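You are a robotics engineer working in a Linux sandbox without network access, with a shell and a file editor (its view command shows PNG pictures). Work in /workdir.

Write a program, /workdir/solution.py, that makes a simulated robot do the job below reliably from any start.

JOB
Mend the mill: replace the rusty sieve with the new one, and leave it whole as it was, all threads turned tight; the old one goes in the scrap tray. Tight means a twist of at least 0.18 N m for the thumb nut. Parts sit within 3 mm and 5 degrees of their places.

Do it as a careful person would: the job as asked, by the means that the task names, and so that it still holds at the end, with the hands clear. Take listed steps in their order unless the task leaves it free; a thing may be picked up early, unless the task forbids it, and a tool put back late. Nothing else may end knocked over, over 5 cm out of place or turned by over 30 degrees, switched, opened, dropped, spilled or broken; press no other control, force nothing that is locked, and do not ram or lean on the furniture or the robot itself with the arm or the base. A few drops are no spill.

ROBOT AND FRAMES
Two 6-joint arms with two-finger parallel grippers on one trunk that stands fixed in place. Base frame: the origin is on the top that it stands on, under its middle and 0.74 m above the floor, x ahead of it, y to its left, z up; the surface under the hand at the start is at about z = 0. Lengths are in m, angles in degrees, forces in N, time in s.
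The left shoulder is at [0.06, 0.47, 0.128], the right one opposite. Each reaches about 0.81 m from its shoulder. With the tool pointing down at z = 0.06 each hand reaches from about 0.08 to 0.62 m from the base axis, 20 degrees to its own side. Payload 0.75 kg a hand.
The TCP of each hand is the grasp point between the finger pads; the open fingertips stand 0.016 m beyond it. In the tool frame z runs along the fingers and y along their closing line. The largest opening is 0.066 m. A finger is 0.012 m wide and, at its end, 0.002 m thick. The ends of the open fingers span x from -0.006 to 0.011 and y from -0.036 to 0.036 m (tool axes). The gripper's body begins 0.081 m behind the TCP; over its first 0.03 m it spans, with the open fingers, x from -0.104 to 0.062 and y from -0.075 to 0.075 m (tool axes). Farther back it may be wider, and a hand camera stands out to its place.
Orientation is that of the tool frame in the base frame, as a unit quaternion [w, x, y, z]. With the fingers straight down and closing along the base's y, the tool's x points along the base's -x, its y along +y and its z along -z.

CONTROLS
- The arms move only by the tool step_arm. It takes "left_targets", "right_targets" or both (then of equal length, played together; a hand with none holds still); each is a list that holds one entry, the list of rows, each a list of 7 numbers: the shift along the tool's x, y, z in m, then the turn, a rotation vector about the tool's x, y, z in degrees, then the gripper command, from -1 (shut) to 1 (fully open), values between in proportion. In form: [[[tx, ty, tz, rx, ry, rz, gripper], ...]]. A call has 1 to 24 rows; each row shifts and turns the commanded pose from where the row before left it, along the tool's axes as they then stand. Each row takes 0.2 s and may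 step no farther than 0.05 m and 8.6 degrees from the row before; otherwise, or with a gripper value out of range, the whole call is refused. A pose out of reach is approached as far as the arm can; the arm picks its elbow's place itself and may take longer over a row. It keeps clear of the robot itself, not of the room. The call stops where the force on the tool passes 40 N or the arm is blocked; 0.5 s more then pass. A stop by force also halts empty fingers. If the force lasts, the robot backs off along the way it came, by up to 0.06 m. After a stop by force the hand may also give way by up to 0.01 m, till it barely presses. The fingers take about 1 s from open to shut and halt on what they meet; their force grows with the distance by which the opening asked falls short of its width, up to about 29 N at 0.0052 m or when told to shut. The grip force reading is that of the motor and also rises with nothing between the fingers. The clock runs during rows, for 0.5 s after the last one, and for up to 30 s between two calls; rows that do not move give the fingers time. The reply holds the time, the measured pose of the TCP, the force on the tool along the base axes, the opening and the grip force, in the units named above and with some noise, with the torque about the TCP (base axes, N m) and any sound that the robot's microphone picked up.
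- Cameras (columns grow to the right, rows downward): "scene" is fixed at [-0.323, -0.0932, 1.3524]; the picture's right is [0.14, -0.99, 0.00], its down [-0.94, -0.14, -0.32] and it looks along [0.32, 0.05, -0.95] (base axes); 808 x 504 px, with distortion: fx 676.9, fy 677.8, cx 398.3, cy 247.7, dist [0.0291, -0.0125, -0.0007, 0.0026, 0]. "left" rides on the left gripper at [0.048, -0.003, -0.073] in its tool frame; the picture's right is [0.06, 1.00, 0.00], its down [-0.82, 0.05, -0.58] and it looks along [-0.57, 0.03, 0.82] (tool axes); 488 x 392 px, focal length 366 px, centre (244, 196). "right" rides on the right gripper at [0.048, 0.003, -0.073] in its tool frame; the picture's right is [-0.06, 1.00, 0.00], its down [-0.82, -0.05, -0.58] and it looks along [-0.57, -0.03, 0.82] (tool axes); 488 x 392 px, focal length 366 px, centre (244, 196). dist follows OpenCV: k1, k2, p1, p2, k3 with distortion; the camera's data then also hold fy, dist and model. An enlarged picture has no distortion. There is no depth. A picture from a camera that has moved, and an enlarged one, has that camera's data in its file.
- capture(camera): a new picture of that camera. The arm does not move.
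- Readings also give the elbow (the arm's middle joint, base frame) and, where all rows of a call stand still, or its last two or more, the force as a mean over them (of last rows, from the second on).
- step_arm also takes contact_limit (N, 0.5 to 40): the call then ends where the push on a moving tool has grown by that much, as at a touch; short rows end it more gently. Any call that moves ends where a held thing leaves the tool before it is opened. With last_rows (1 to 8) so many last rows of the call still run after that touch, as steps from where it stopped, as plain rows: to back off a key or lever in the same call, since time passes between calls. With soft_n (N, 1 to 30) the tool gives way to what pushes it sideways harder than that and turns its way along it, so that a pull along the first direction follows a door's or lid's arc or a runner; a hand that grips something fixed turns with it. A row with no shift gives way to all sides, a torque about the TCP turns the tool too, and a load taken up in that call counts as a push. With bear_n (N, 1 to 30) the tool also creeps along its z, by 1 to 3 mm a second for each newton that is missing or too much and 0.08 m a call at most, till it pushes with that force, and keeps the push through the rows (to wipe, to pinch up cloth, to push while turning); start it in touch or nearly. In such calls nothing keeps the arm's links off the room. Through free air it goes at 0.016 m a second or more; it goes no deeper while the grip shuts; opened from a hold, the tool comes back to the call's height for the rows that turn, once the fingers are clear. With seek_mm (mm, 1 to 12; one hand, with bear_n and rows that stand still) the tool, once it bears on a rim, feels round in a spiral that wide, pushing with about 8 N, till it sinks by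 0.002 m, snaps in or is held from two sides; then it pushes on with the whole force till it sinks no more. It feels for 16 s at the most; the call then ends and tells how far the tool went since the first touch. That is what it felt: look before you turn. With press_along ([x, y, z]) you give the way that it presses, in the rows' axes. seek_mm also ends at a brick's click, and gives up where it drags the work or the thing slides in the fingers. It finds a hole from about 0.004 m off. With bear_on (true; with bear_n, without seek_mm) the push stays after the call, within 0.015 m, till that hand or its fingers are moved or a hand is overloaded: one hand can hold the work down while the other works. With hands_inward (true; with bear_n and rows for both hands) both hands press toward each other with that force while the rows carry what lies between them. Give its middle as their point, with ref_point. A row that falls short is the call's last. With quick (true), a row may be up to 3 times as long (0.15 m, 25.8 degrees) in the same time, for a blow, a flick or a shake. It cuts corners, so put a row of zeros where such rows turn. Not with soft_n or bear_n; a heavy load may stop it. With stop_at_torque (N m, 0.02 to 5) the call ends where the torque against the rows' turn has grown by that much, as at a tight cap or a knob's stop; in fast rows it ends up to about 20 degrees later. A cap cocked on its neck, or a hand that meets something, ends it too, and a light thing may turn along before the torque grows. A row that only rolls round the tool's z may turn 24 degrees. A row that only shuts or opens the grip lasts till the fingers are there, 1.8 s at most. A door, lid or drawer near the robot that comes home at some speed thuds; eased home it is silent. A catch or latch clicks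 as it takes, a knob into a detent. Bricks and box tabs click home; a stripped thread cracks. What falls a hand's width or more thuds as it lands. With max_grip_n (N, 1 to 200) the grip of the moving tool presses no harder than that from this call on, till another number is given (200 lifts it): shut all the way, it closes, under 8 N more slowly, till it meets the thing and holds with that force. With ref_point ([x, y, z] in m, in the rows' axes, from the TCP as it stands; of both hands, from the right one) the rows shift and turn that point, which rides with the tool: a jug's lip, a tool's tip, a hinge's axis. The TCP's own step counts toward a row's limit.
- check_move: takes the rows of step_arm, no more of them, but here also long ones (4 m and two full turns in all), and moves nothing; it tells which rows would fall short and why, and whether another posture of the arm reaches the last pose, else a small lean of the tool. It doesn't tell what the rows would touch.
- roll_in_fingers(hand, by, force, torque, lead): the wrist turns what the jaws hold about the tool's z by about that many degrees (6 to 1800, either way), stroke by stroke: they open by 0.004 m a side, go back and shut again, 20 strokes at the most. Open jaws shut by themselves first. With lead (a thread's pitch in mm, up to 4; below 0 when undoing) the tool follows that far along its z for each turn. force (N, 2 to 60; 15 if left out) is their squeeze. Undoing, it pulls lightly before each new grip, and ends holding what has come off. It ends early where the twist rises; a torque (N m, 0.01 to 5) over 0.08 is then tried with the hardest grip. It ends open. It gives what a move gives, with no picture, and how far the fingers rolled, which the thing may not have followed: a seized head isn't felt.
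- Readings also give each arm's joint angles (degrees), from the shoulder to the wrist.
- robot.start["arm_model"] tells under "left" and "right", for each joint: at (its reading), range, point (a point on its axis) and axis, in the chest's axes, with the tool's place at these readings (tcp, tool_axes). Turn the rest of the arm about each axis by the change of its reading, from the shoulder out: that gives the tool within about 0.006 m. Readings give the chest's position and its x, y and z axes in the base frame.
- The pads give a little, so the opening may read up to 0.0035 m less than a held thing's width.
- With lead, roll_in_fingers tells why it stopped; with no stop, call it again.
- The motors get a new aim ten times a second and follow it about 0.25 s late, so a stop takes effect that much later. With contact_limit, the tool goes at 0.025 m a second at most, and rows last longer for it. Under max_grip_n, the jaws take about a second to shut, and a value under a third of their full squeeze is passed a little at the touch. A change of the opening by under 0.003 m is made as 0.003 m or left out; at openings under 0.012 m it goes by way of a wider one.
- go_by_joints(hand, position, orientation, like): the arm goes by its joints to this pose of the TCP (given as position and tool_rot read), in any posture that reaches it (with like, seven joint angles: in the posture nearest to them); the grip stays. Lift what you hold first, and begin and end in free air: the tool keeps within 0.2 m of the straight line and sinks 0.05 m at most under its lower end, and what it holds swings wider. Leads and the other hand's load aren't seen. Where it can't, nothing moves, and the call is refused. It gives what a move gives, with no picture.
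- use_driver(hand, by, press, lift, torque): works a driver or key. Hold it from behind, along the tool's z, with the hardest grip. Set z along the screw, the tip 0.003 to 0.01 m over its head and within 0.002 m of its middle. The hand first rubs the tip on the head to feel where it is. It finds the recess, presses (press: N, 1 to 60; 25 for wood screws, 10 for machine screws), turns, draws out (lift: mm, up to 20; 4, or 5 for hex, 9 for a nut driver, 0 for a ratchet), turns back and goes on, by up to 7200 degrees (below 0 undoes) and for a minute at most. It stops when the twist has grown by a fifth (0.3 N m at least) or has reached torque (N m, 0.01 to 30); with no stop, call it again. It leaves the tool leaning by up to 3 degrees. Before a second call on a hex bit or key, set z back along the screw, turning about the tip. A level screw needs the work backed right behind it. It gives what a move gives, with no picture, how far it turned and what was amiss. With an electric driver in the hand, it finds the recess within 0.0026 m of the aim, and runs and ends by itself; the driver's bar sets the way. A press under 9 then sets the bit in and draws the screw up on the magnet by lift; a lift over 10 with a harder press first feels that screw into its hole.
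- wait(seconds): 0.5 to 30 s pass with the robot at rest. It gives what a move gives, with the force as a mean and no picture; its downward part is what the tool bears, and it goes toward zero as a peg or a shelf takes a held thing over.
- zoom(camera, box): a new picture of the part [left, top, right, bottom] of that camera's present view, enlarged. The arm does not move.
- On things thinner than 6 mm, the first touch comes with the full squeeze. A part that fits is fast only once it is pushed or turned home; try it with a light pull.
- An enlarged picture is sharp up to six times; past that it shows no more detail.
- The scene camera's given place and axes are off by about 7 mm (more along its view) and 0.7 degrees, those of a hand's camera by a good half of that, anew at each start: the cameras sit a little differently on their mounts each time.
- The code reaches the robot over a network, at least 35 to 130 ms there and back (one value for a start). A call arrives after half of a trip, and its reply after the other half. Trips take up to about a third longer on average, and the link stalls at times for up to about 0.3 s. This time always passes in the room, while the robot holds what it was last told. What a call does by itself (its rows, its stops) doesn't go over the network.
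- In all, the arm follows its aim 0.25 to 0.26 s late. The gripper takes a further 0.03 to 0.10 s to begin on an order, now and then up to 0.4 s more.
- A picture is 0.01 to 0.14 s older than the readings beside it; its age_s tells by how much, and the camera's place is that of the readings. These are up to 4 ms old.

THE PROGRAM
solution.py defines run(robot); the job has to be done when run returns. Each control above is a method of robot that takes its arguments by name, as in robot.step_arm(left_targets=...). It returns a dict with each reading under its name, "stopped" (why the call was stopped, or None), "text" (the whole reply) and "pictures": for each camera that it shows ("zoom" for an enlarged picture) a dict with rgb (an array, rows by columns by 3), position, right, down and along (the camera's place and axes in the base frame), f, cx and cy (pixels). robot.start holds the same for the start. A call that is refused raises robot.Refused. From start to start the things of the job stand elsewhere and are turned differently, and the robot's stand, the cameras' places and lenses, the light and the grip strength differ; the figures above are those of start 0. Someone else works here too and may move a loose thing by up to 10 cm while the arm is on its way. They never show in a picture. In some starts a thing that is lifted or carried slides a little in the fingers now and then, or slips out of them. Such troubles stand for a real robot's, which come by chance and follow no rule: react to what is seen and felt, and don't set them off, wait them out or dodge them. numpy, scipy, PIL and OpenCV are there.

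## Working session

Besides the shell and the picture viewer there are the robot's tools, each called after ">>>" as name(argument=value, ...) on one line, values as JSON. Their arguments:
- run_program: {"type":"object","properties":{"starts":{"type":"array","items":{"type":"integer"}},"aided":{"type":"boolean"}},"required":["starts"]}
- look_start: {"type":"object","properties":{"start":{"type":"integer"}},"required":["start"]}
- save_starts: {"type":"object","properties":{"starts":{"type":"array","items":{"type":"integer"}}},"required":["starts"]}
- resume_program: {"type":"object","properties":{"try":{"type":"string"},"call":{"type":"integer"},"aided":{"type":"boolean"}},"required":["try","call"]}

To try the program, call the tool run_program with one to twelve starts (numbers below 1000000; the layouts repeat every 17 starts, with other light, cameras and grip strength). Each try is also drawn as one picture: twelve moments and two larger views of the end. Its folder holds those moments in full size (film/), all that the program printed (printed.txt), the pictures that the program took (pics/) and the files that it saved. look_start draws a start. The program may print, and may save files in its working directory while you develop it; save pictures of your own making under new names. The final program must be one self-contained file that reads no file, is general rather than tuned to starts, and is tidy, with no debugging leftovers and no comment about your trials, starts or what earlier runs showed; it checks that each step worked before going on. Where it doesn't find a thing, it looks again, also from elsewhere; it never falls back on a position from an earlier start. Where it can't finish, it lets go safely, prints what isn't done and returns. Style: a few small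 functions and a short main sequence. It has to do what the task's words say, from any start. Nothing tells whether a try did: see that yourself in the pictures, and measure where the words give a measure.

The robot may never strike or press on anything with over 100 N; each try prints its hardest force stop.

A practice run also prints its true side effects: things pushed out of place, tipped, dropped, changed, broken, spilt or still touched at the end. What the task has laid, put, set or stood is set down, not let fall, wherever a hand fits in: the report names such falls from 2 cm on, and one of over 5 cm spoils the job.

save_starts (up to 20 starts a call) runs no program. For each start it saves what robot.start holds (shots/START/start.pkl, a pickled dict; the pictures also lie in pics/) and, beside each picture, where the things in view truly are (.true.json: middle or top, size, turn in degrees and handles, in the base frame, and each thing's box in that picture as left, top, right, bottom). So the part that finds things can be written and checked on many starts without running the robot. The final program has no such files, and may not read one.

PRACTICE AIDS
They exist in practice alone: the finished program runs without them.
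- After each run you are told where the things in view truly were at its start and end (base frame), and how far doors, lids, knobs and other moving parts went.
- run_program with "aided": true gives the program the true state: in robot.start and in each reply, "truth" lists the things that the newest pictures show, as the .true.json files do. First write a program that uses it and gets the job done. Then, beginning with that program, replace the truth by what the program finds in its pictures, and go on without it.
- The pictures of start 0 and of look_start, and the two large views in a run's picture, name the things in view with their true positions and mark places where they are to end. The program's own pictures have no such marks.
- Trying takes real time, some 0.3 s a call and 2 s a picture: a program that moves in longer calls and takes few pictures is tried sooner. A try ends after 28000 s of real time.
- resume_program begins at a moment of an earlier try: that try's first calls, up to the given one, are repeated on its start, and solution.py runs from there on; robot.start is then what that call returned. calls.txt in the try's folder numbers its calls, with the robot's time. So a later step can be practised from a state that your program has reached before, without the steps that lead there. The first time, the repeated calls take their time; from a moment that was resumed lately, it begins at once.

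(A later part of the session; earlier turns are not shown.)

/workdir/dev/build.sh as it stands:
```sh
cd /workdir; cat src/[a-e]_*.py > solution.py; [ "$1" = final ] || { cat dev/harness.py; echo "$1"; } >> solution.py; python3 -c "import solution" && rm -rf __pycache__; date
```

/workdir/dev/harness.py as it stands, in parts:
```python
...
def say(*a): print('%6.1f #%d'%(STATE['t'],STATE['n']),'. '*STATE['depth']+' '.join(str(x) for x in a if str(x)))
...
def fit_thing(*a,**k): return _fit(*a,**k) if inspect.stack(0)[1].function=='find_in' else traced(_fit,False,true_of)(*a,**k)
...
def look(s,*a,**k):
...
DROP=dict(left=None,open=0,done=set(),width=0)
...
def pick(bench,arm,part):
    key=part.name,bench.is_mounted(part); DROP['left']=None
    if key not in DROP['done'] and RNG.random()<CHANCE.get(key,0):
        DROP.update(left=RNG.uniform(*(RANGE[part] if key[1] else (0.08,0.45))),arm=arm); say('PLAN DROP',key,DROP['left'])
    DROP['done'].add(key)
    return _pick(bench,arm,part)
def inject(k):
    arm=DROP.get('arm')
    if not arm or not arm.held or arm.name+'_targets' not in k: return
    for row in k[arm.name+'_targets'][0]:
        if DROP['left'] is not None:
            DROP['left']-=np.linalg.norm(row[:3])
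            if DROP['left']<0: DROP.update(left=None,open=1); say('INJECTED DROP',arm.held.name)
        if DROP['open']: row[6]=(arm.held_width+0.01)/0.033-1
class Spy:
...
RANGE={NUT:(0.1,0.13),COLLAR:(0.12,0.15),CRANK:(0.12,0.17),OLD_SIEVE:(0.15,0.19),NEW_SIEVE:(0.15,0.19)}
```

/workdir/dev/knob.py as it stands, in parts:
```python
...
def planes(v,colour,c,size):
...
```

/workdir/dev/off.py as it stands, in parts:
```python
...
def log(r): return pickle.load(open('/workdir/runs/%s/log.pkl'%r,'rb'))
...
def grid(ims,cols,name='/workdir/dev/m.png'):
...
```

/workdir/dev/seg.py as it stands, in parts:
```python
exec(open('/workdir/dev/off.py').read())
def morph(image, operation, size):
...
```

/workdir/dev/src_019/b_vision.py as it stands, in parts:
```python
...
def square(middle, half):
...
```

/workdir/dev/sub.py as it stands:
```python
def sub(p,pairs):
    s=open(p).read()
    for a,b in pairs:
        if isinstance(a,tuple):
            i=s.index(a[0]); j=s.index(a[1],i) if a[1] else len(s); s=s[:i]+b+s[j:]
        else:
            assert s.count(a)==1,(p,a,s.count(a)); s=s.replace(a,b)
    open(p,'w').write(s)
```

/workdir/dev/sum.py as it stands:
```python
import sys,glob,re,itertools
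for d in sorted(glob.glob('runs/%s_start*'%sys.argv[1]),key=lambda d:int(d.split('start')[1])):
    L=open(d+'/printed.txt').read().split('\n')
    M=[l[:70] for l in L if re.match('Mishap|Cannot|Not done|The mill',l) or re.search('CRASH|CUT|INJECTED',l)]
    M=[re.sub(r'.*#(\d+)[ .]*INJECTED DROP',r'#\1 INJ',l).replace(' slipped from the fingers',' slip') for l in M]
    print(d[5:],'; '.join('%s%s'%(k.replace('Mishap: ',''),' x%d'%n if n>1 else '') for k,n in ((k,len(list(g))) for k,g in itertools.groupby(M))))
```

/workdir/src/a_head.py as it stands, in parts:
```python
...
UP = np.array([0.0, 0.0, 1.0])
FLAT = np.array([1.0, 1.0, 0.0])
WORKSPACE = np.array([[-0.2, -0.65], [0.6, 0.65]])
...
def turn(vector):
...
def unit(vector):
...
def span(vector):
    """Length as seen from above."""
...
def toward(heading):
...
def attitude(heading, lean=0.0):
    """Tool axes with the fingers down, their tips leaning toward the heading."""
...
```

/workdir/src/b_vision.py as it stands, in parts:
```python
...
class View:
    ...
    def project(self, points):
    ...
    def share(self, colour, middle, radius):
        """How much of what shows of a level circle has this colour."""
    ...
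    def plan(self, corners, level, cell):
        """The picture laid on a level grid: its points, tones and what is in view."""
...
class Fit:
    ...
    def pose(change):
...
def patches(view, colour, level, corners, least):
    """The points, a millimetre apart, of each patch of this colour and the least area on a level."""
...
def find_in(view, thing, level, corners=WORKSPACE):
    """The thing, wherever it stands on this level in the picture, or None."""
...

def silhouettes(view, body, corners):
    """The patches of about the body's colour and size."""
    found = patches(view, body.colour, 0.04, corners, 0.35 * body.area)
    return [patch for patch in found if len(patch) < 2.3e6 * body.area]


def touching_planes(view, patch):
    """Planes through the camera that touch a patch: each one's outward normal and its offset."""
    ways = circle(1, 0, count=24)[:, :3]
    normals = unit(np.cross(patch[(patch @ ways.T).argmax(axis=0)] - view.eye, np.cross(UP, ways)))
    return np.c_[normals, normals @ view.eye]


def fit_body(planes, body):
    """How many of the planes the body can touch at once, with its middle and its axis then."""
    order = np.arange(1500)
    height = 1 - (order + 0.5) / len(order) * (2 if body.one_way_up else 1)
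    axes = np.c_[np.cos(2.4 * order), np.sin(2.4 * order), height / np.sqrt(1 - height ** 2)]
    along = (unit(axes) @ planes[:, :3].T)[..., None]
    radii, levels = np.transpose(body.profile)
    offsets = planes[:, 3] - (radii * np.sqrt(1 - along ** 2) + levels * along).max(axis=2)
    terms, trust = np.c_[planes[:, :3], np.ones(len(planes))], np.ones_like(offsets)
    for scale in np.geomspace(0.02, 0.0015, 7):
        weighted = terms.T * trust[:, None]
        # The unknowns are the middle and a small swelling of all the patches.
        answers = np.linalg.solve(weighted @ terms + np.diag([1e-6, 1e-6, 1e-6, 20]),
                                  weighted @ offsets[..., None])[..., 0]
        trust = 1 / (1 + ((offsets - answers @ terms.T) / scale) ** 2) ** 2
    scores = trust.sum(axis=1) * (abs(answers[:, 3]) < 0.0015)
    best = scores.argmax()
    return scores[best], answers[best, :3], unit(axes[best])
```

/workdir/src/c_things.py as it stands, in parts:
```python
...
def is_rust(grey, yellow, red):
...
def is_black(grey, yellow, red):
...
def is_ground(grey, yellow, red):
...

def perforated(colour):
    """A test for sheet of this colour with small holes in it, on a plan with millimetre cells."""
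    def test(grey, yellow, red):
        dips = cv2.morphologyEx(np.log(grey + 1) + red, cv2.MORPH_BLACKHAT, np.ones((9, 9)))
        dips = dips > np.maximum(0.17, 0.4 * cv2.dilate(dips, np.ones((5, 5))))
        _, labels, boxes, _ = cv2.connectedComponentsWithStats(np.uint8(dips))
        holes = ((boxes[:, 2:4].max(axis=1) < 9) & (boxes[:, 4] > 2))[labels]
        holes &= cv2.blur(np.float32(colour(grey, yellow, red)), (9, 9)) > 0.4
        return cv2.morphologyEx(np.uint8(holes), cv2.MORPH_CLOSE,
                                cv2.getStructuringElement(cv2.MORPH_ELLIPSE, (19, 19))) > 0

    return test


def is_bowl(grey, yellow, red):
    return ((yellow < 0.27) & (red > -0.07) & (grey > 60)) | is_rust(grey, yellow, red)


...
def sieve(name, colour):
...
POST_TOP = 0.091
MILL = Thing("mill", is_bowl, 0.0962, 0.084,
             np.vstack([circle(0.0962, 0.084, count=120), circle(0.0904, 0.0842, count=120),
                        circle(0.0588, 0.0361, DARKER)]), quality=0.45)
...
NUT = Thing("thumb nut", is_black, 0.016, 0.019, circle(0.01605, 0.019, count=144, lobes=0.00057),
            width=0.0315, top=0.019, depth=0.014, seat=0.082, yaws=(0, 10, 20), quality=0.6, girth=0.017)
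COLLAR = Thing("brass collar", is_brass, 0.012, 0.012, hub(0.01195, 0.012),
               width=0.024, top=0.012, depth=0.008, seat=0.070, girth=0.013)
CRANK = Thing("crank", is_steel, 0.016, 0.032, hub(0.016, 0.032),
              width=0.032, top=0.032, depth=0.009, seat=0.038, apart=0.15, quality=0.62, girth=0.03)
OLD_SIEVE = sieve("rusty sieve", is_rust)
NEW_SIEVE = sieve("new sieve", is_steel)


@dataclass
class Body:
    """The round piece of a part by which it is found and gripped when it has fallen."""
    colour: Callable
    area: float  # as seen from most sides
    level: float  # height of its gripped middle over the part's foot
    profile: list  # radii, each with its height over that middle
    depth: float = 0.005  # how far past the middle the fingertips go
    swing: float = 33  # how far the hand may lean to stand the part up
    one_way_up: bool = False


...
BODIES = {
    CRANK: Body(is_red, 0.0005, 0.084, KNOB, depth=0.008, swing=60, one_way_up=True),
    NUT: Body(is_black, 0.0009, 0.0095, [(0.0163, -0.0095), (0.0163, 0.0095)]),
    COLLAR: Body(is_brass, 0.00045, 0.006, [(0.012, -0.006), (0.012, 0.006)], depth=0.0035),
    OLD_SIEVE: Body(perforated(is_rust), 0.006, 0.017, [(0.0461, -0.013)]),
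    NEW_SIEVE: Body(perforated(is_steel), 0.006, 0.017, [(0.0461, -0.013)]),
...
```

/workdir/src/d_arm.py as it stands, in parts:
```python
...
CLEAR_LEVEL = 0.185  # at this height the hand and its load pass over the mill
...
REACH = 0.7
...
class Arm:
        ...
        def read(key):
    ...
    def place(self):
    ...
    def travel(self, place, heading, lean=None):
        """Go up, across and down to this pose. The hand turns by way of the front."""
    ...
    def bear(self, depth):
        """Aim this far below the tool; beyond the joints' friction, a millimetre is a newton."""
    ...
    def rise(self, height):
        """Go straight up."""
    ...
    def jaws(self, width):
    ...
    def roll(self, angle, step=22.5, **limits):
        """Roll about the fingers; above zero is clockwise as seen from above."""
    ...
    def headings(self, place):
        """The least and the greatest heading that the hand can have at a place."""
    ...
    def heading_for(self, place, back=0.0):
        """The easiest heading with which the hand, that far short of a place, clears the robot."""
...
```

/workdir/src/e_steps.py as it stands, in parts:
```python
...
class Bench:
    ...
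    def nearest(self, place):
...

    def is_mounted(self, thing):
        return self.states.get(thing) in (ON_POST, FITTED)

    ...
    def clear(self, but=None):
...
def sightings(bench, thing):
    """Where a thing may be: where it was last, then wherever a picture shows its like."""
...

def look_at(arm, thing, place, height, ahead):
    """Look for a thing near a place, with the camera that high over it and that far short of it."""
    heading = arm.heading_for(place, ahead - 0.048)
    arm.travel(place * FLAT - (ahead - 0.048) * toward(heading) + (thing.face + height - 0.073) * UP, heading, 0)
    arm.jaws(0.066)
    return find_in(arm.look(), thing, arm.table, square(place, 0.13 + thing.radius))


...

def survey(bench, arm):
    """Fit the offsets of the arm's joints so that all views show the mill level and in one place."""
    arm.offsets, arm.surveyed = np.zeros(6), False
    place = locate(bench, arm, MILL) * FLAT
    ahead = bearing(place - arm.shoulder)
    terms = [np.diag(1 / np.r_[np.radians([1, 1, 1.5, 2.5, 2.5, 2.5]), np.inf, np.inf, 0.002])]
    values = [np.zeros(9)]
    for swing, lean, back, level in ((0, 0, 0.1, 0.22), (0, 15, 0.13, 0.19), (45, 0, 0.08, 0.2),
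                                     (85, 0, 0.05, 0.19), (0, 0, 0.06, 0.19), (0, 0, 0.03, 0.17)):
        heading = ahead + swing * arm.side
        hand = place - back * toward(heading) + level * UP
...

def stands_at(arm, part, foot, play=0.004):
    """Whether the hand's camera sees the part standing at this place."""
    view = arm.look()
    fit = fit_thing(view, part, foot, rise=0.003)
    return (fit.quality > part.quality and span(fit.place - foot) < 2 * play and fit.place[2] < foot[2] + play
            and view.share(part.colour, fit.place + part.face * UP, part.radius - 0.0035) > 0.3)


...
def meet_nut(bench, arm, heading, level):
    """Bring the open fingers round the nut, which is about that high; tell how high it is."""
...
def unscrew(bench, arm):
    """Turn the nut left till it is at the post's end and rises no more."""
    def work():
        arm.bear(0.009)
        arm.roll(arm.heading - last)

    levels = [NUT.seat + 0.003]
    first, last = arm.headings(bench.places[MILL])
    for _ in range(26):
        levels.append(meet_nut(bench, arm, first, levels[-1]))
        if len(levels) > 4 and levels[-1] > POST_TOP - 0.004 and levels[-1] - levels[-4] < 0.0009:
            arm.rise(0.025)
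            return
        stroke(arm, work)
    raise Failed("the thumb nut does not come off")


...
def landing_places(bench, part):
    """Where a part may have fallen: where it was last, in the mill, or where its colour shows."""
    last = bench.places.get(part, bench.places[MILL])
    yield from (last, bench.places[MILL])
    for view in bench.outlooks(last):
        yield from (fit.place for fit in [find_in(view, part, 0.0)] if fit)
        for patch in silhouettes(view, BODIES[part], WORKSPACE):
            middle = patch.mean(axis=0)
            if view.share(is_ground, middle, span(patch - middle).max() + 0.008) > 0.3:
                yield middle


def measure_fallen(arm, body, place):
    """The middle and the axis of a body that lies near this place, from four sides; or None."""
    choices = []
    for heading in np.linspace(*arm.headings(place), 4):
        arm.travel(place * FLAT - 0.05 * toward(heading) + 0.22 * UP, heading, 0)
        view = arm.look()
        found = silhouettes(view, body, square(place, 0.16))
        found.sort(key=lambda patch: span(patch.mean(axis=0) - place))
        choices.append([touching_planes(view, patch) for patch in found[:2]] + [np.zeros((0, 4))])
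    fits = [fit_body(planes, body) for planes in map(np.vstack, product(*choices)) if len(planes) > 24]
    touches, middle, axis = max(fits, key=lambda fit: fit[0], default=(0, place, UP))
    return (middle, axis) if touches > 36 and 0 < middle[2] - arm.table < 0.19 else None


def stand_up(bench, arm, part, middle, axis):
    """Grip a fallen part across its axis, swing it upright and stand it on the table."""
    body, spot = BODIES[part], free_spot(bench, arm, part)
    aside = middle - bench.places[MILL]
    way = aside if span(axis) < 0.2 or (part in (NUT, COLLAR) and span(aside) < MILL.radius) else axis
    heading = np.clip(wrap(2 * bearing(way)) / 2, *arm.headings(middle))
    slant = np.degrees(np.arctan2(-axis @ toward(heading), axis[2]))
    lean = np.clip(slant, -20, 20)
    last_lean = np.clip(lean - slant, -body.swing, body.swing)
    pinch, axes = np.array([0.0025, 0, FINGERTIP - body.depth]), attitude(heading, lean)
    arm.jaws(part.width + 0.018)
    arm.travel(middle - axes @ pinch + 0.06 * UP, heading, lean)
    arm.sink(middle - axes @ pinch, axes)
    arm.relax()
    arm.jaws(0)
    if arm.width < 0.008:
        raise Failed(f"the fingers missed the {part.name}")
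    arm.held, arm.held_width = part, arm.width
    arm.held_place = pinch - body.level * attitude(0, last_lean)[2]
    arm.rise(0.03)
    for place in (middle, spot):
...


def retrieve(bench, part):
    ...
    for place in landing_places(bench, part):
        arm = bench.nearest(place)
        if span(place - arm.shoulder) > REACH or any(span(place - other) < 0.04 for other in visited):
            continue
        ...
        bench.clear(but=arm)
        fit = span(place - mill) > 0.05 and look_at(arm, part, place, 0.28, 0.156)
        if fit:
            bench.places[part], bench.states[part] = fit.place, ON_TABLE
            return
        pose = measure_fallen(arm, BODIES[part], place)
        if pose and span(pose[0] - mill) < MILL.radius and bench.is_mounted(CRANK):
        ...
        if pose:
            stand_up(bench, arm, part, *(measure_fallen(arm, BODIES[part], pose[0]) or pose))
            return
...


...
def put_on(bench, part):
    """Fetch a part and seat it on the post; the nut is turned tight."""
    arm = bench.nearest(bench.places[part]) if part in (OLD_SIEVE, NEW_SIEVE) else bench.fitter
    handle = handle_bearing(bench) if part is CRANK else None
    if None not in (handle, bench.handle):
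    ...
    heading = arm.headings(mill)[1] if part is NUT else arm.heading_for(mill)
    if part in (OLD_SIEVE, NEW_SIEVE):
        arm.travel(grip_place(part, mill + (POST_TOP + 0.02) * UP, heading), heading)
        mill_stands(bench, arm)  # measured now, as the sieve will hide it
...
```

```bash
cd /workdir && cat > dev/e1.py <<'EOF'
exec(open('dev/sub.py').read())
sub('src/e_steps.py',[
('''    def work():
        arm.bear(0.009)
        arm.roll(arm.heading - last)

    levels = [NUT.seat + 0.003]
    first, last = arm.headings(bench.places[MILL])
    for _ in range(26):
        levels.append(meet_nut(bench, arm, first, levels[-1]))
        if len(levels) > 4 and levels[-1] > POST_TOP - 0.004 and levels[-1] - levels[-4] < 0.0009:
            arm.rise(0.025)
            return
''','''    def work():
        arm.bear(0.009)
        arm.roll(arm.heading - last, stop_at_torque=0.15 if is_high else 2)

    levels = [NUT.seat + 0.003]
    first, last = arm.headings(bench.places[MILL])
    for _ in range(26):
        levels.append(meet_nut(bench, arm, first, levels[-1]))
        is_high = levels[-1] > POST_TOP - 0.004
        if is_high and len(levels) > 4 and levels[-1] - levels[-4] < 0.0009:
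            bench.threaded = False
            arm.rise(0.025)
            return
'''),
(('def measure_fallen','def stand_up'),'''def measure_fallen(arm, body, place, distance):
    """The middle and the axis of a body that lies near this place, from four sides; or None."""
    choices = []
    for heading in np.linspace(*arm.headings(place), 4):
        axes = attitude(heading)
        hand = place - axes @ (arm.camera + distance * unit(arm.camera_axes[:, 2] + 0.4 * UP))
        arm.travel(hand * FLAT + max(hand[2], CLEAR_LEVEL + 0.02) * UP, heading, 0)
        view = arm.look()
        found = silhouettes(view, body, place[2], square(place, 0.16))
        found.sort(key=lambda patch: span(patch.mean(axis=0) - place))
        choices.append([touching_planes(view, patch) for patch in found[:2]] + [np.zeros((0, 4))])
    fits = [fit_body(planes, body) for planes in map(np.vstack, product(*choices)) if len(planes) > 24]
    touches, middle, axis = max(fits, key=lambda fit: fit[0], default=(0, place, UP))
    return (middle, axis) if touches > 33 and 0 < middle[2] - arm.table < 0.19 else None


'''),
('''silhouettes(view, BODIES[part], WORKSPACE)''','''silhouettes(view, BODIES[part], 0.04, WORKSPACE)'''),
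('''        arm = bench.nearest(place)
        if span(place - arm.shoulder) > REACH or''','''        arm = bench.arm_for(part, place)
        if span(place - arm.shoulder) > REACH or'''),
('''pose = measure_fallen(arm, BODIES[part], place)''','''pose = measure_fallen(arm, BODIES[part], place * FLAT + 0.05 * UP, 0.33)'''),
('''measure_fallen(arm, BODIES[part], pose[0]) or pose''','''measure_fallen(arm, BODIES[part], pose[0], 0.22) or pose'''),
('''    arm = bench.nearest(bench.places[part]) if part in (OLD_SIEVE, NEW_SIEVE) else bench.fitter
''','''    arm = bench.arm_for(part, bench.places[part])
'''),
('''    def is_mounted(self, thing):''','''    def arm_for(self, part, place):
        return self.nearest(place) if part in SIEVES else self.fitter

    def is_mounted(self, thing):'''),
('''    if part in (OLD_SIEVE, NEW_SIEVE):
        arm.travel''','''    if part in SIEVES:
        arm.travel'''),
])
sub('src/c_things.py',[('''NEW_SIEVE = sieve("new sieve", is_steel)
''','''NEW_SIEVE = sieve("new sieve", is_steel)
SIEVES = OLD_SIEVE, NEW_SIEVE
''')])
sub('src/b_vision.py',[(('def silhouettes','def touching_planes'),'''def silhouettes(view, body, level, corners):
    """The patches of about the body's colour and size."""
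    found = patches(view, body.colour, level, corners, 0.3 * body.area)
    return [patch for patch in found if len(patch) < 3e6 * body.area]


''')])
EOF
python3 dev/e1.py && sh dev/build.sh ""
```

```text
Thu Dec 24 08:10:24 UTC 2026
```

>>> run_program(starts=[0,1,21,30], aided=true)

```text
start 0: the program ran to its end; ended at 748 s after 627 calls; force stops 0; side effects: fm bowl is still touched; picture: runs/022_start0/film.png
truly, at the start (base frame, m): food mill bowl middle [0.192, 0.122, 0.046], turned -80.0 degrees; new sieve middle [0.018, -0.193, 0.012], turned -113.0 degrees; paddle crank middle [0.198, 0.06, 0.088], turned -100.0 degrees; thumb nut middle [0.202, 0.073, 0.091], turned -80.0 degrees; rusty sieve middle [0.202, 0.073, 0.048], turned -80.0 degrees; scrap top [0.203, -0.269, 0.004], turned -87.0 degrees; food mill leaflet middle [0.493, 0.033, 0.133], turned -88.0 degrees; scrap tray middle [0.203, -0.269, 0.011], turned -87.0 degrees
truly, at the end (base frame, m): food mill bowl middle [0.19, 0.117, 0.046], turned -81.0 degrees; new sieve middle [0.021, -0.193, 0.012], turned -95.0 degrees; paddle crank middle [0.314, 0.431, 0.048], turned -28.0 degrees; brass collar middle [0.35, 0.306, 0.006], turned -39.0 degrees; thumb nut middle [0.255, 0.252, 0.01], turned 65.0 degrees; rusty sieve middle [0.205, -0.268, 0.016], turned -101.0 degrees; scrap top [0.203, -0.269, 0.004], turned -87.0 degrees; food mill leaflet middle [0.493, 0.033, 0.133], turned -88.0 degrees; scrap tray middle [0.203, -0.269, 0.011], turned -87.0 degrees

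start 1: the program ran to its end; ended at 780 s after 716 calls; force stops 0; side effects: none; picture: runs/022_start1/film.png
truly, at the start (base frame, m): food mill bowl middle [0.2, -0.124, 0.046], turned 99.0 degrees; new sieve middle [0.277, 0.17, 0.012], turned 75.0 degrees; paddle crank middle [0.197, -0.062, 0.088], turned 79.0 degrees; thumb nut middle [0.192, -0.076, 0.091], turned 99.0 degrees; rusty sieve middle [0.192, -0.076, 0.048], turned 99.0 degrees; scrap top [0.043, 0.176, 0.004], turned 86.0 degrees; scrap tray middle [0.043, 0.176, 0.011], turned 86.0 degrees
truly, at the end (base frame, m): food mill bowl middle [0.2, -0.118, 0.046], turned 99.0 degrees; new sieve middle [0.192, -0.07, 0.048], turned 52.0 degrees; paddle crank middle [0.197, -0.056, 0.088], turned 77.0 degrees; brass collar middle [0.191, -0.07, 0.076], turned 93.0 degrees; thumb nut middle [0.191, -0.07, 0.091], turned 43.0 degrees; rusty sieve middle [0.041, 0.175, 0.016], turned 119.0 degrees; scrap top [0.043, 0.176, 0.004], turned 86.0 degrees; scrap tray middle [0.043, 0.176, 0.011], turned 86.0 degrees

start 21: the program ran to its end; ended at 839 s after 746 calls; force stops 0; side effects: none; picture: runs/022_start21/film.png
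truly, at the start (base frame, m): food mill bowl middle [0.21, 0.118, 0.046], turned -88.0 degrees; new sieve middle [0.021, -0.238, 0.012], turned -76.0 degrees; paddle crank middle [0.207, 0.056, 0.088], turned -108.0 degrees; brass collar middle [0.213, 0.069, 0.076], turned -88.0 degrees; thumb nut middle [0.213, 0.069, 0.091], turned -88.0 degrees; rusty sieve middle [0.213, 0.069, 0.048], turned -88.0 degrees; scrap top [0.234, -0.237, 0.004], turned -54.0 degrees; food mill leaflet middle [0.494, -0.037, 0.133], turned -91.0 degrees; scrap tray middle [0.234, -0.237, 0.011], turned -54.0 degrees
truly, at the end (base frame, m): food mill bowl middle [0.21, 0.117, 0.046], turned -88.0 degrees; new sieve middle [0.213, 0.068, 0.048], turned -83.0 degrees; paddle crank middle [0.207, 0.055, 0.088], turned -108.0 degrees; brass collar middle [0.213, 0.067, 0.076], turned -94.0 degrees; thumb nut middle [0.213, 0.068, 0.091], turned -12.0 degrees; rusty sieve middle [0.234, -0.234, 0.016], turned -103.0 degrees; scrap top [0.234, -0.237, 0.004], turned -54.0 degrees; canning jar middle [0.51, 0.58, 0.059], turned -101.0 degrees; canning jar middle [0.54, 0.47, 0.059], turned -76.0 degrees; scrap tray middle [0.234, -0.237, 0.011], turned -54.0 degrees

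start 30: the program ran to its end; ended at 871 s after 770 calls; force stops 0; side effects: none; picture: runs/022_start30/film.png
truly, at the start (base frame, m): food mill bowl middle [0.216, 0.112, 0.046], turned -80.0 degrees; new sieve middle [0.044, -0.167, 0.012], turned -105.0 degrees; paddle crank middle [0.222, 0.05, 0.088], turned -100.0 degrees; brass collar middle [0.226, 0.064, 0.076], turned -80.0 degrees; thumb nut middle [0.226, 0.064, 0.091], turned -80.0 degrees; rusty sieve middle [0.226, 0.064, 0.048], turned -80.0 degrees; scrap top [0.227, -0.261, 0.004], turned -92.0 degrees; scrap tray middle [0.227, -0.261, 0.011], turned -92.0 degrees; food mill leaflet middle [0.486, 0.159, 0.133], turned -92.0 degrees
truly, at the end (base frame, m): food mill bowl middle [0.218, 0.12, 0.046], turned -71.0 degrees; new sieve middle [0.234, 0.074, 0.048], turned -78.0 degrees; paddle crank middle [0.231, 0.06, 0.088], turned -93.0 degrees; brass collar middle [0.235, 0.073, 0.076], turned -80.0 degrees; thumb nut middle [0.234, 0.073, 0.091], turned 66.0 degrees; rusty sieve middle [0.231, -0.261, 0.016], turned -107.0 degrees; scrap top [0.227, -0.261, 0.004], turned -92.0 degrees; canning jar middle [0.51, 0.58, 0.059], turned -101.0 degrees; canning jar middle [0.54, 0.47, 0.059], turned -76.0 degrees; scrap tray middle [0.227, -0.261, 0.011], turned -92.0 degrees; food mill leaflet middle [0.486, 0.159, 0.133], turned -92.0 degrees
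```

```bash
cd /workdir; python3 dev/sum.py 022 | cut -c1-400; grep -n -m1 -A45 'put_on' runs/022_start0/printed.txt | cut -c1-190
```

```text
022_start0 the new sieve slip.; the new sieve is not where it was.; the fingers missed the new sieve. x6;  747.5 #627 CUT SHORT
022_start1 The mill is mended.
022_start21 The mill is mended.
022_start30 The mill is mended.
208: 455.1 #391 > put_on new sieve
209- 455.1 #391 . > locate right mill
210- 458.1 #393 . . < find_in mill -0.0005103 = Fit([208.9  67.9  -0.9] tilt 0.2 q 0.96 seen 0.99) pic 77 true [193 120   0] yaw -79.0 tilt 0
211- 458.1 #393 . < locate right mill = [209.2  67.9  -0.9]
212- 461.2 #395 . > mill_stands right
213- 461.2 #396 . . < fit_thing mill [209.2  67.9  -0.5] = Fit([208.8  68.1  -0.5] tilt 0.1 q 0.96 seen 0.35) pic 78 true [193 120   0] yaw -79.0 tilt 0
214- 461.2 #396 . < mill_stands right = True
215- 461.2 #396 . > pick right new sieve
216- 461.2 #396 . . > locate right new sieve
217- 467.0 #400 . . . < find_in new sieve -0.0005103 = Fit([  23.6 -196.2   -0.2] tilt 0.1 q 0.86 seen 1.00) pic 79 true [  18 -193    0] yaw -113.0 tilt 0
218- 470.2 #403 . . . < find_in new sieve -0.0005103 = Fit([  23.8 -196.9   -0.2] tilt 0.2 q 0.84 seen 1.00) pic 80 true [  18 -193    0] yaw -113.0 tilt 0
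219- 470.2 #403 . . < locate right new sieve = [  23.8 -196.9   -0.2]
220- 476.0 #408 . . < fit_thing new sieve [  23.8 -196.9   -0.2] = Fit([  23.8 -195.2   -1.4] tilt 0.2 q 0.81 seen 0.61) pic 81 true [  18 -193    0] yaw -113.0 tilt 0
221- 482.4 #414 . . < sink right [  25.2 -193.2   24.6] = None -1.3,-0.1,24.9|5,8 -1.6,-0.5,12.6|5,7 -1.9,0.7,6.3|6,8 -0.0,0.3,4.2|6,8 0.5,1.0,2.3|6,8 -0.9,0.3,0.2|5,8
222- 488.0 #419 . . < rise right 0.012 = None -0.7,-0.5,-0.7|4,7 0.5,-0.5,-1.2|2,5 1.4,-2.9,-4.9|-5,-13 1.7,-1.3,-0.2|-5,-13
223- 488.0 #419 . > slip_on right 75
224- 490.1 #420 . . NOTE ['stopped in row 5 (right hand): the held thing left the tool; the commanded pose is now the measured one']
225- 490.1 #420 . . FAILED the new sieve slipped from the fingers
226-Mishap: the new sieve slipped from the fingers.
227- 490.1 #420 ATTEMPT 3 2
228- 490.1 #420 > back_off 
229- 494.4 #422 > retrieve new sieve
230- 494.4 #422 . > locate left mill
231- 499.1 #425 . . < find_in mill -0.0002625 = Fit([207.   70.6  -0.3] tilt 0.2 q 0.96 seen 0.98) pic 82 true [193 120   0] yaw -79.0 tilt 0
232- 499.1 #425 . < locate left mill = [207.3  70.5  -0.3]
233- 499.1 #425 . > stands_at left new sieve [207.3  70.5  35.7]
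234- 499.1 #426 . . < fit_thing new sieve [207.3  70.5  35.7] = Fit([204.6  76.3  45.3] tilt 0.1 q 0.79 seen 1.00) pic 83 true [  21 -193    0] yaw -95.0 tilt 0
235- 499.1 #426 . < stands_at left new sieve [207.3  70.5  35.7] = True
236- 499.1 #426 > put_on new sieve
237- 499.1 #426 . > locate right mill
238- 509.8 #431 . . < find_in mill -0.0005103 = Fit([208.7  68.   -0.8] tilt 0.2 q 0.96 seen 0.98) pic 84 true [193 120   0] yaw -79.0 tilt 0
239- 509.8 #431 . < locate right mill = [209.   67.9  -0.8]
240- 512.9 #433 . > mill_stands right
241- 512.9 #434 . . < fit_thing mill [209.   67.9  -0.5] = Fit([208.8  68.   -0.5] tilt 0.1 q 0.96 seen 0.34) pic 85 true [193 120   0] yaw -79.0 tilt 0
242- 512.9 #434 . < mill_stands right = True
243- 512.9 #434 . > pick right new sieve
244- 512.9 #434 . . > locate right mill
245- 516.2 #437 . . . < find_in mill -0.0005103 = Fit([208.5  68.1  -0.6] tilt 0.2 q 0.97 seen 0.99) pic 86 true [193 120   0] yaw -79.0 tilt 0
246- 516.2 #437 . . < locate right mill = [208.8  68.   -0.6]
247- 521.9 #442 . . < fit_thing new sieve [208.8  68.   35.4] = Fit([208.5  66.1  36.4] tilt 0.1 q 0.49 seen 0.61) pic 87 true [  21 -193    0] yaw -95.0 tilt 0
248- 521.9 #442 . . FAILED the new sieve is not where it was
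249-Mishap: the new sieve is not where it was.
250- 521.9 #442 ATTEMPT 3 2
251- 521.9 #442 > back_off 
252- 527.1 #446 . < rise right 0.025 = None 0.4,-1.8,-13.8|-16,-8 1.2,0.5,0.3|-15,-8
253- 532.8 #448 > retrieve new sieve
```

```bash
cd /workdir && python3 dev/tags.py 2>/dev/null | head -3; grep -E 'stands_at|fit_thing' runs/022_start21/printed.txt | grep -B1 '< stands_at' | cut -c1-190 | grep fit_thing; python3 dev/show.py 3 1 022_0:83,87,81
```

```text
 276.7 #251 . . < fit_thing thumb nut [295.  240.   -0.6] = Fit([294.6 240.1  -1.2] tilt 0.2 q 1.00 seen 1.00) pic 57 true [294 237   0] yaw -96.0 tilt 0
 318.0 #289 . . < fit_thing brass collar [400.  255.   -0.6] = Fit([400.3 255.1  -1.3] tilt 0.1 q 0.95 seen 1.00) pic 61 true [400 250   0] yaw -54.0 tilt 0
 364.5 #332 . . < fit_thing crank [315.  385.   -0.6] = Fit([315.7 385.2  -2.6] tilt 0.2 q 0.85 seen 1.00) pic 66 true [326 370   0] yaw -43.0 tilt 0
 485.4 #443 . . < fit_thing new sieve [210.5  65.   35. ] = Fit([210.4  65.9  35.1] tilt 0.2 q 0.68 seen 0.59) pic 81 true [212  68  36] yaw -83.0 tilt 0
 566.5 #515 . . < fit_thing crank [214.3  70.6  37.4] = Fit([214.2  69.8  37.9] tilt 0.1 q 0.83 seen 1.00) pic 93 true [205  55  38] yaw -114.0 tilt 1
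 637.1 #586 . . < fit_thing brass collar [214.2  70.5  69.4] = Fit([214.4  69.1  69.5] tilt 0.1 q 0.92 seen 1.00) pic 103 true [213  67  70] yaw -94.0 tilt 1
 833.6 #743 . . < fit_thing thumb nut [214.5  71.2  81.4] = Fit([215.2  71.6  81. ] tilt 0.1 q 0.81 seen 1.00) pic 122 true [213  68  82] yaw -12.0 tilt 0
```

View /workdir/dev/m.png

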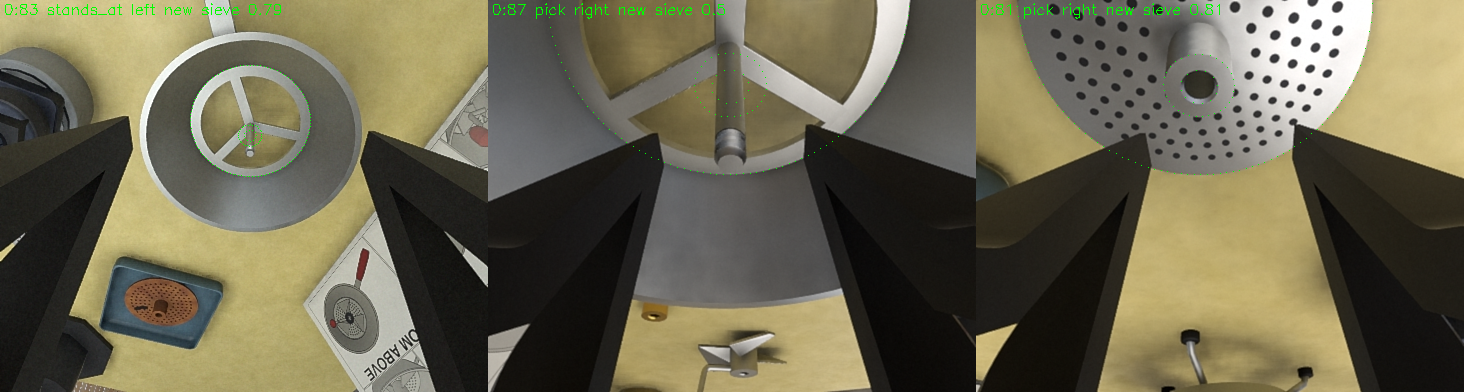

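```bash
cd /workdir && python3 - <<'EOF'
exec(open('dev/sub.py').read())
sub('src/e_steps.py',[("part.radius - 0.0035) > 0.3)","0.7 * part.radius) > 0.4)")])
EOF
cat > dev/fp.py <<'EOF'
exec(open('/workdir/dev/off.py').read())
import sys,collections
from multiprocessing import Pool
TN={'crank':'paddle crank'}
def job(d):
    out=[]; L=log(d[5:])
    # state from sequence: use truth of nearest pictures
    for i,e in enumerate(L):
        if not(e['tag'].startswith('locate') and 'mill' in e['tag'] and e.get('surveyed') and e.get('fits') and e['fits'][-1][1]): continue
        p,R,q=e['fits'][-1][1]; mill=p+MILL.face*(R[:,2]-UP); v=hand(e); T={t['name']:t for t in e['truth']}
        on={part:(TN.get(part.name,part.name) in T and span(np.array(T[TN.get(part.name,part.name)]['centre'])-mill)<0.04) for part in BODIES}
        top=[p for p in (NUT,COLLAR,CRANK,OLD_SIEVE,NEW_SIEVE) if on[p]]
        top=top[0] if top else None
        nxt={None:SIEVES,OLD_SIEVE:[CRANK],NEW_SIEVE:[CRANK],CRANK:[COLLAR],COLLAR:[NUT],NUT:[]}[top]
        for part in list(nxt)+([top] if top else []):
            foot=mill+(POST_TOP-.0015 if part is NUT else part.seat)*UP
            f=fit_thing(v,part,foot,rise=0.003)
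            out.append((part.name,part is top,f.quality,span(f.place-foot)*1e3,(f.place-foot)[2]*1e3,v.share(part.colour,f.place+part.face*UP,.7*part.radius),d[5:],i))
    return out
R=sum(Pool(8).map(job,[d for r in sys.argv[1:] for d in glob.glob('runs/%s_*'%r)]),[])
G=collections.defaultdict(list)
for r in R: G[r[:2]].append(r)
for k in sorted(G):
    a=np.array([r[2:6] for r in G[k]]); print(k,len(a),'q',np.percentile(a[:,0],[0,10,50,90,100]),'off',np.percentile(a[:,1],[50,100]),'dz',np.percentile(a[:,2],[0,50,100]),'share',np.percentile(a[:,3],[0,10,50,90,100]))
EOF
python3 dev/fp.py 019 022
```

```text
('brass collar', False) 30 q [0.31 0.32 0.33 0.38 0.39] off [2.43 5.01] dz [-0.71 -0.23  0.72] share [0. 0. 0. 0. 0.]
('brass collar', True) 28 q [0.68 0.74 0.8  0.87 0.92] off [0.64 1.58] dz [-1.59 -0.19  2.12] share [0.53 0.76 0.84 0.86 0.9 ]
('crank', False) 29 q [0.42 0.45 0.49 0.55 0.59] off [1.81 4.81] dz [-1.82  0.1   0.85] share [0.07 0.1  0.11 1.   1.  ]
('crank', True) 30 q [0.77 0.82 0.91 0.94 0.94] off [0.85 2.  ] dz [-0.46  1.95  3.85] share [1. 1. 1. 1. 1.]
('new sieve', False) 37 q [0.76 0.76 0.78 0.79 0.81] off [6.64 7.14] dz [ 9.33  9.88 11.09] share [0.12 0.12 0.14 0.15 0.16]
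('new sieve', True) 14 q [0.74 0.74 0.76 0.8  0.81] off [6.13 6.72] dz [ 1.24  8.9  10.53] share [1. 1. 1. 1. 1.]
('rusty sieve', False) 37 q [0.76 0.76 0.78 0.79 0.81] off [6.64 7.14] dz [ 9.33  9.88 11.09] share [0. 0. 0. 0. 0.]
('rusty sieve', True) 15 q [0.7  0.76 0.8  0.83 0.84] off [1.75 7.  ] dz [-0.01  2.08 10.46] share [0.97 0.97 0.98 0.98 0.98]
('thumb nut', False) 28 q [0.38 0.4  0.49 0.53 0.57] off [2.42 5.39] dz [-2.55 -0.62  0.8 ] share [0.   0.   0.03 0.15 0.28]
('thumb nut', True) 32 q [0.85 0.88 0.94 0.99 0.99] off [0.82 3.15] dz [-7.   -2.11  0.35] share [1. 1. 1. 1. 1.]
```

```bash
cd /workdir && cat > dev/seg.py <<'EOF'
exec(open('/workdir/dev/off.py').read())
def morph(image, operation, size):
    return cv2.morphologyEx(np.float32(image), operation, cv2.getStructuringElement(cv2.MORPH_ELLIPSE, (size, size)))
def k1(grey, yellow, red):
    edged = morph(np.log(grey + 1)+red, cv2.MORPH_GRADIENT, 3) > 0.1
    amid = morph(is_ground(grey, yellow, red)|is_rust(grey, yellow, red), cv2.MORPH_CLOSE, 45) > 0
    dark = is_black(grey,yellow,red) & (edged | amid) | (grey<42)
    return morph(morph(cv2.medianBlur(np.uint8(dark),5), cv2.MORPH_CLOSE, 11), cv2.MORPH_OPEN, 13) > 0
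def k2(grey, yellow, red):
    edged = morph(np.log(grey + 1)+red, cv2.MORPH_GRADIENT, 3) > 0.1
    amid = morph(is_ground(grey, yellow, red), cv2.MORPH_CLOSE, 45) > 0
    dark = (grey < 42) | ((edged|amid) & (grey < 120) & (yellow < 0.15) & (red < 0.12))
    return morph(morph(cv2.medianBlur(np.uint8(dark),5), cv2.MORPH_CLOSE, 11), cv2.MORPH_OPEN, 13) > 0
ims=[]; L=log('021_start20'); L2=log('019_start18');L3=log('019_start30')
def tn(e): return np.array([t for t in e['truth'] if t['name']=='thumb nut'][0]['centre'])
E=[L[i] for i in (8,9,10,135,137,138,141,143)]+[e for l in (L2,L3) for e in l if e['tag'].startswith('locate') and 'nut' in e['tag']][1:3]
for f in (None,k1,k2):
  for e in E:
    v=hand(e); c=tn(e); pts,t,cl=v.plan(square(c,0.1),c[2],0.001)
    if f is None: im=cv2.remap(v.rgb[:,:,::-1],np.float32(v.project(pts)),None,1); im=np.uint8(255*(im/255.)**.6)
    else:
        m=cv2.medianBlur(np.uint8(f(*cv2.split(t))&cl),7)>0; im=np.dstack([np.uint8(np.clip(t[...,0]*1.3,0,255))]*3); im[m,1]=160
    ims.append(cv2.resize(im[60:140,60:140],(150,150)))
grid(ims,10)
EOF
python3 dev/seg.py
```

```text
(no output)
```

View /workdir/dev/m.png

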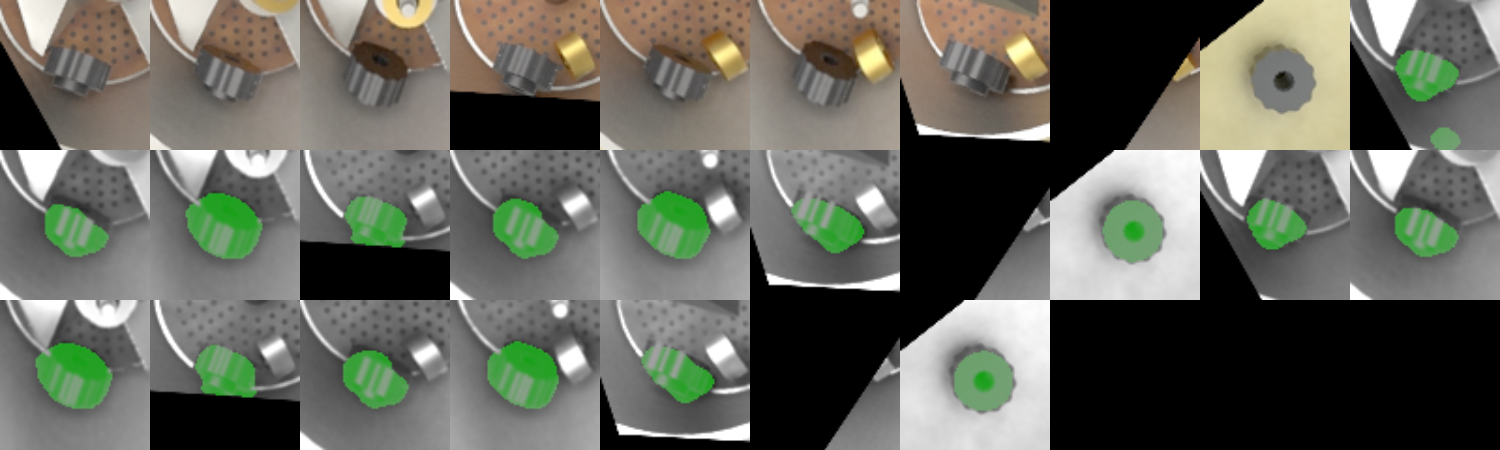

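```bash
cd /workdir && cat > dev/e2.py <<'EOF'
exec(open('dev/sub.py').read())
sub('src/c_things.py',[
(('def perforated','def is_bowl'),'''def morph(image, operation, size):
    return cv2.morphologyEx(np.float32(image), operation, cv2.getStructuringElement(cv2.MORPH_ELLIPSE, (size, size)))


def perforated(colour):
    """A test for sheet of this colour with small holes in it, on a plan with millimetre cells."""
    def test(grey, yellow, red):
        dips = morph(np.log(grey + 1) + red, cv2.MORPH_BLACKHAT, 9)
        dips = dips > np.maximum(0.17, 0.4 * morph(dips, cv2.MORPH_DILATE, 5))
        _, labels, boxes, _ = cv2.connectedComponentsWithStats(np.uint8(dips))
        holes = ((boxes[:, 2:4].max(axis=1) < 9) & (boxes[:, 4] > 2))[labels]
        holes &= cv2.blur(np.float32(colour(grey, yellow, red)), (9, 9)) > 0.4
        return morph(holes, cv2.MORPH_CLOSE, 19) > 0

    return test


def is_knurled(grey, yellow, red):
    """A test for a black, ribbed lump, on a plan with millimetre cells."""
    ribbed = morph(np.log(grey + 1) + red, cv2.MORPH_GRADIENT, 3) > 0.1
    alone = morph(is_ground(grey, yellow, red), cv2.MORPH_CLOSE, 45) > 0
    dark = (grey < 42) | ((ribbed | alone) & (grey < 120) & (yellow < 0.15) & (red < 0.12))
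    return morph(morph(cv2.medianBlur(np.uint8(dark), 5), cv2.MORPH_CLOSE, 11), cv2.MORPH_OPEN, 13) > 0


'''),
('''    swing: float = 33 ''','''    swing: float = 40 '''),
('''Body(is_black, 0.0009, 0.0095, [(0.0163, -0.0095), (0.0163, 0.0095)]),''','''Body(is_knurled, 0.0008, 0.012, [(0.01, -0.012), (0.016, -0.006), (0.016, 0.007)], one_way_up=True),'''),
])
sub('src/b_vision.py',[(('def fit_body',None),'''def fit_body(planes, body):
    """How many of the planes the body can touch at once, with its middle and its axis then."""
    def extent(normals):
        along = (axes @ normals.T)[..., None]
        return (radii * np.sqrt(1 - along ** 2) + levels * along).max(axis=-1)

    order = np.arange(1500)
    height = 1 - (order + 0.5) / len(order) * (2 if body.one_way_up else 1)
    axes = unit(np.c_[np.cos(2.4 * order), np.sin(2.4 * order), height / np.sqrt(1 - height ** 2)])
    radii, levels = np.transpose(body.profile)
    offsets = planes[:, 3] - extent(planes[:, :3])
    terms, trust = np.c_[planes[:, :3], np.ones(len(planes))], np.ones_like(offsets)
    for scale in np.geomspace(0.02, 0.0018, 7):
        weighted = terms.T * trust[:, None]
        # The unknowns are the middle and a small swelling of all the patches.
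        answers = np.linalg.solve(weighted @ terms + np.diag([1e-6, 1e-6, 1e-6, 20]),
                                  weighted @ offsets[..., None])[..., 0]
        trust = 1 / (1 + ((offsets - answers @ terms.T) / scale) ** 2) ** 2
    scores = trust.sum(axis=1) * (abs(answers[:, 3]) < 0.0015) * (answers[:, 2] > extent(-UP) - 0.004)
    best = scores.argmax()
    return scores[best], answers[best, :3], axes[best]


''')])
sub('src/e_steps.py',[
('''span(fit.place - foot) < 2 * play and fit.place[2] < foot[2] + play''','''(abs(fit.place - foot) < play * (1 + FLAT)).all()'''),
('''    lean = np.clip(slant, -20, 20)
''','''    lean = np.clip(slant, *np.array([-1, 1]) * (20 if span(aside) < 0.17 else 36))
'''),
('''        fit = span(place - mill) > 0.05 and look_at(arm, part, place, 0.28, 0.156)
        if fit:
''','''        fit = span(place - mill) > 0.05 and look_at(arm, part, place, far=True)
        fit = fit and look_at(arm, part, fit.place)
        if fit and stands_at(arm, part, fit.place * FLAT + (arm.table + 0.002) * UP, play=0.0055):
'''),
(('def look_at','def survey'),'''def look_at(arm, thing, place, far=False):
    """Look for a thing near a place, from high up or from near by."""
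    height = 0.28 if far else 0.14 + 1.4 * thing.radius
    back = 0.108 if far else thing.radius + 0.25 * height - 0.048
    heading = arm.heading_for(place, back)
    arm.travel(place * FLAT - back * toward(heading) + (thing.face + height - 0.073) * UP, heading, 0)
    arm.jaws(0.066)
    return find_in(arm.look(), thing, arm.table, square(place, 0.13 + thing.radius))


def locate(bench, arm, thing):
    """Find a thing from high up and then measure it from near by."""
    for guess in sightings(bench, thing):
        if span(guess - arm.shoulder) > REACH:
            continue
        bench.clear(but=arm)
        fit = look_at(arm, thing, guess, far=True)
        if fit and (thing.radius < 0.08 or span(fit.place - guess) > 0.03):
            guess = fit.place
            fit = look_at(arm, thing, guess)
        if fit and span(fit.place - guess) < 0.03:
            bench.places[thing] = fit.place + thing.face * (fit.axes[:, 2] - UP)
            return bench.places[thing]


'''),
])
EOF
python3 dev/e2.py && cat > dev/t1.py <<'EOF'
exec(open('/workdir/dev/off.py').read())
L=log('021_start20')
for part,idx in ((NUT,range(7,11)),(NUT,range(135,139)),(NUT,range(141,145)),(COLLAR,range(135,139))):
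    b=BODIES[part]; ch=[]; t=[t for i in idx for t in L[i]['truth'] if t['name']==part.name][0]; c=np.array(t['centre'])
    for i in idx:
        v=hand(L[i]); f=silhouettes(v,b,c[2],square(c,0.16)); f.sort(key=lambda p:span(p.mean(0)-c)); ch.append([touching_planes(v,p) for p in f[:2]]+[np.zeros((0,4))])
    fits=[fit_body(p,b) for p in map(np.vstack,product(*ch)) if len(p)>24]
    r=max(fits,key=lambda f:f[0],default=None); print(part.name,[len(x)-1 for x in ch],r and (r[0].round(),r[1]*1e3,r[2],np.degrees(np.arccos(r[2][2])).round()),c*1e3,t['tilt'])
# height of nut from near view
for d in sorted(glob.glob('runs/019*')+glob.glob('runs/022*')):
    L=log(d[5:]); o=[]
    for part in (NUT,COLLAR,CRANK,NEW_SIEVE):
      E=[e for e in L if e['tag'].startswith('locate') and part.name in e['tag'] and e['h']!='scene' and e.get('fits') and e['fits'][-1][1]]
      if E:
        e=E[-1]; p=e['fits'][-1][1][0]; v=hand(e)
        for dz in (0.002,0.008)[:1+(part is NUT)]:
            top=p+part.face*UP; q=v.eye+(top-v.eye)*(1-dz/(v.eye[2]-top[2]))-part.face*UP
            f=fit_thing(v,part,q,rise=0.003); o.append('%.1f(%.2f)'%(f.place[2]*1e3,f.quality))
    print(d[5:],*o)
EOF
python3 dev/t1.py
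```

```text
thumb nut [2, 1, 1, 2] (np.float64(46.0), array([173.4 ,  83.89,  56.45]), array([ 0.5 , -0.74,  0.46]), np.float64(63.0)) [174.  85.  54.] 90
thumb nut [2, 1, 1, 2] (np.float64(50.0), array([171.95,  85.8 ,  52.81]), array([-0.33,  0.94,  0.1 ]), np.float64(84.0)) [173.  85.  54.] 90
thumb nut [1, 0, 0, 0] None [173.  85.  54.] 90
brass collar [1, 1, 1, 0] (np.float64(26.0), array([200.67,  73.11,  48.62]), array([ 0.82, -0.58,  0.01]), np.float64(90.0)) [200.  76.  50.] 90
019_start17 -1.6(1.00) -1.4(1.00) -0.3(0.98) -0.4(0.82) -1.5(0.83)
019_start18 -1.5(0.98) -1.2(0.99) 0.6(1.00) -0.1(0.86) 2.0(0.85)
019_start19 -1.7(1.00) -1.5(1.00) -1.5(0.98) -4.1(0.88) -0.2(0.87)
019_start20 2.0(0.57)
019_start21 -2.4(1.00) -2.2(1.00) -0.2(0.81) -1.4(0.85) -0.4(0.87)
019_start22 -1.2(1.00) -1.0(1.00) -0.7(0.94) -0.2(0.88) 0.2(0.87)
019_start23
019_start24 -3.3(1.00) -3.2(1.00) -2.8(0.92) -3.6(0.85) 0.1(0.84)
019_start25 -1.0(1.00) -0.8(1.00) -0.2(0.89) 2.1(0.78) -2.0(0.83)
019_start30 -0.8(0.76) 0.4(0.87)
019_start31 -0.5(1.00) -0.4(1.00) 1.7(0.99) 2.4(0.88) 0.6(0.87)
019_start33 -3.2(1.00) -3.0(1.00) -0.4(0.98) -0.6(0.83) -2.3(0.89)
022_start0 -0.2(0.84)
022_start1 -0.4(1.00) -0.3(1.00) 0.9(1.00) -0.2(0.99) 1.2(0.80)
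022_start21 -2.2(1.00) -2.0(1.00) -1.8(0.99) -1.4(0.82) -0.8(0.88)
022_start30 -2.1(1.00) -1.9(1.00) -0.7(0.95) -1.3(0.82) 0.5(0.86)
```

```bash
cd /workdir && cat > dev/e3.py <<'EOF'
exec(open('dev/sub.py').read())
sub('src/e_steps.py',[("(arm.table + 0.002) * UP, play=0.0055)","(arm.table + 0.001) * UP, play=0.006)"),("foot, play=0.004)","foot, play=0.0045)")])
sub('dev/harness.py',[
("DROP.update(left=RNG.uniform(*(RANGE[part] if key[1] else (0.08,0.45))),arm=arm)","DROP.update(left=RNG.uniform(*RANGE),arm=arm,out=key[1],mill=bench.places[MILL])"),
(("    for row in k[arm.name+'_targets'][0]:","        if DROP['open']: row"),"""    p,R=arm.aim_place,arm.aim_axes
    for row in k[arm.name+'_targets'][0]:
        if DROP['left'] is not None:
            p,R=p+R@row[:3],R@turn(row[3:6]); d=span(p-DROP['mill'])
            if (d>DROP['left']-0.02 if DROP['out'] else d<DROP['left']+0.02): DROP.update(left=None,open=1); say('INJECTED DROP',arm.held.name,'%.3f'%d)
"""),
(("RANGE={",None),"RANGE=(0.03,0.17)\n"),
])
EOF
python3 dev/e3.py; sh dev/build.sh "CHANCE={('crank',True):1,('rusty sieve',True):1}; LASTSTEP=2; MAXTRIES=5; MAXPICS=200"
```

```text
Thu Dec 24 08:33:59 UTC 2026
```

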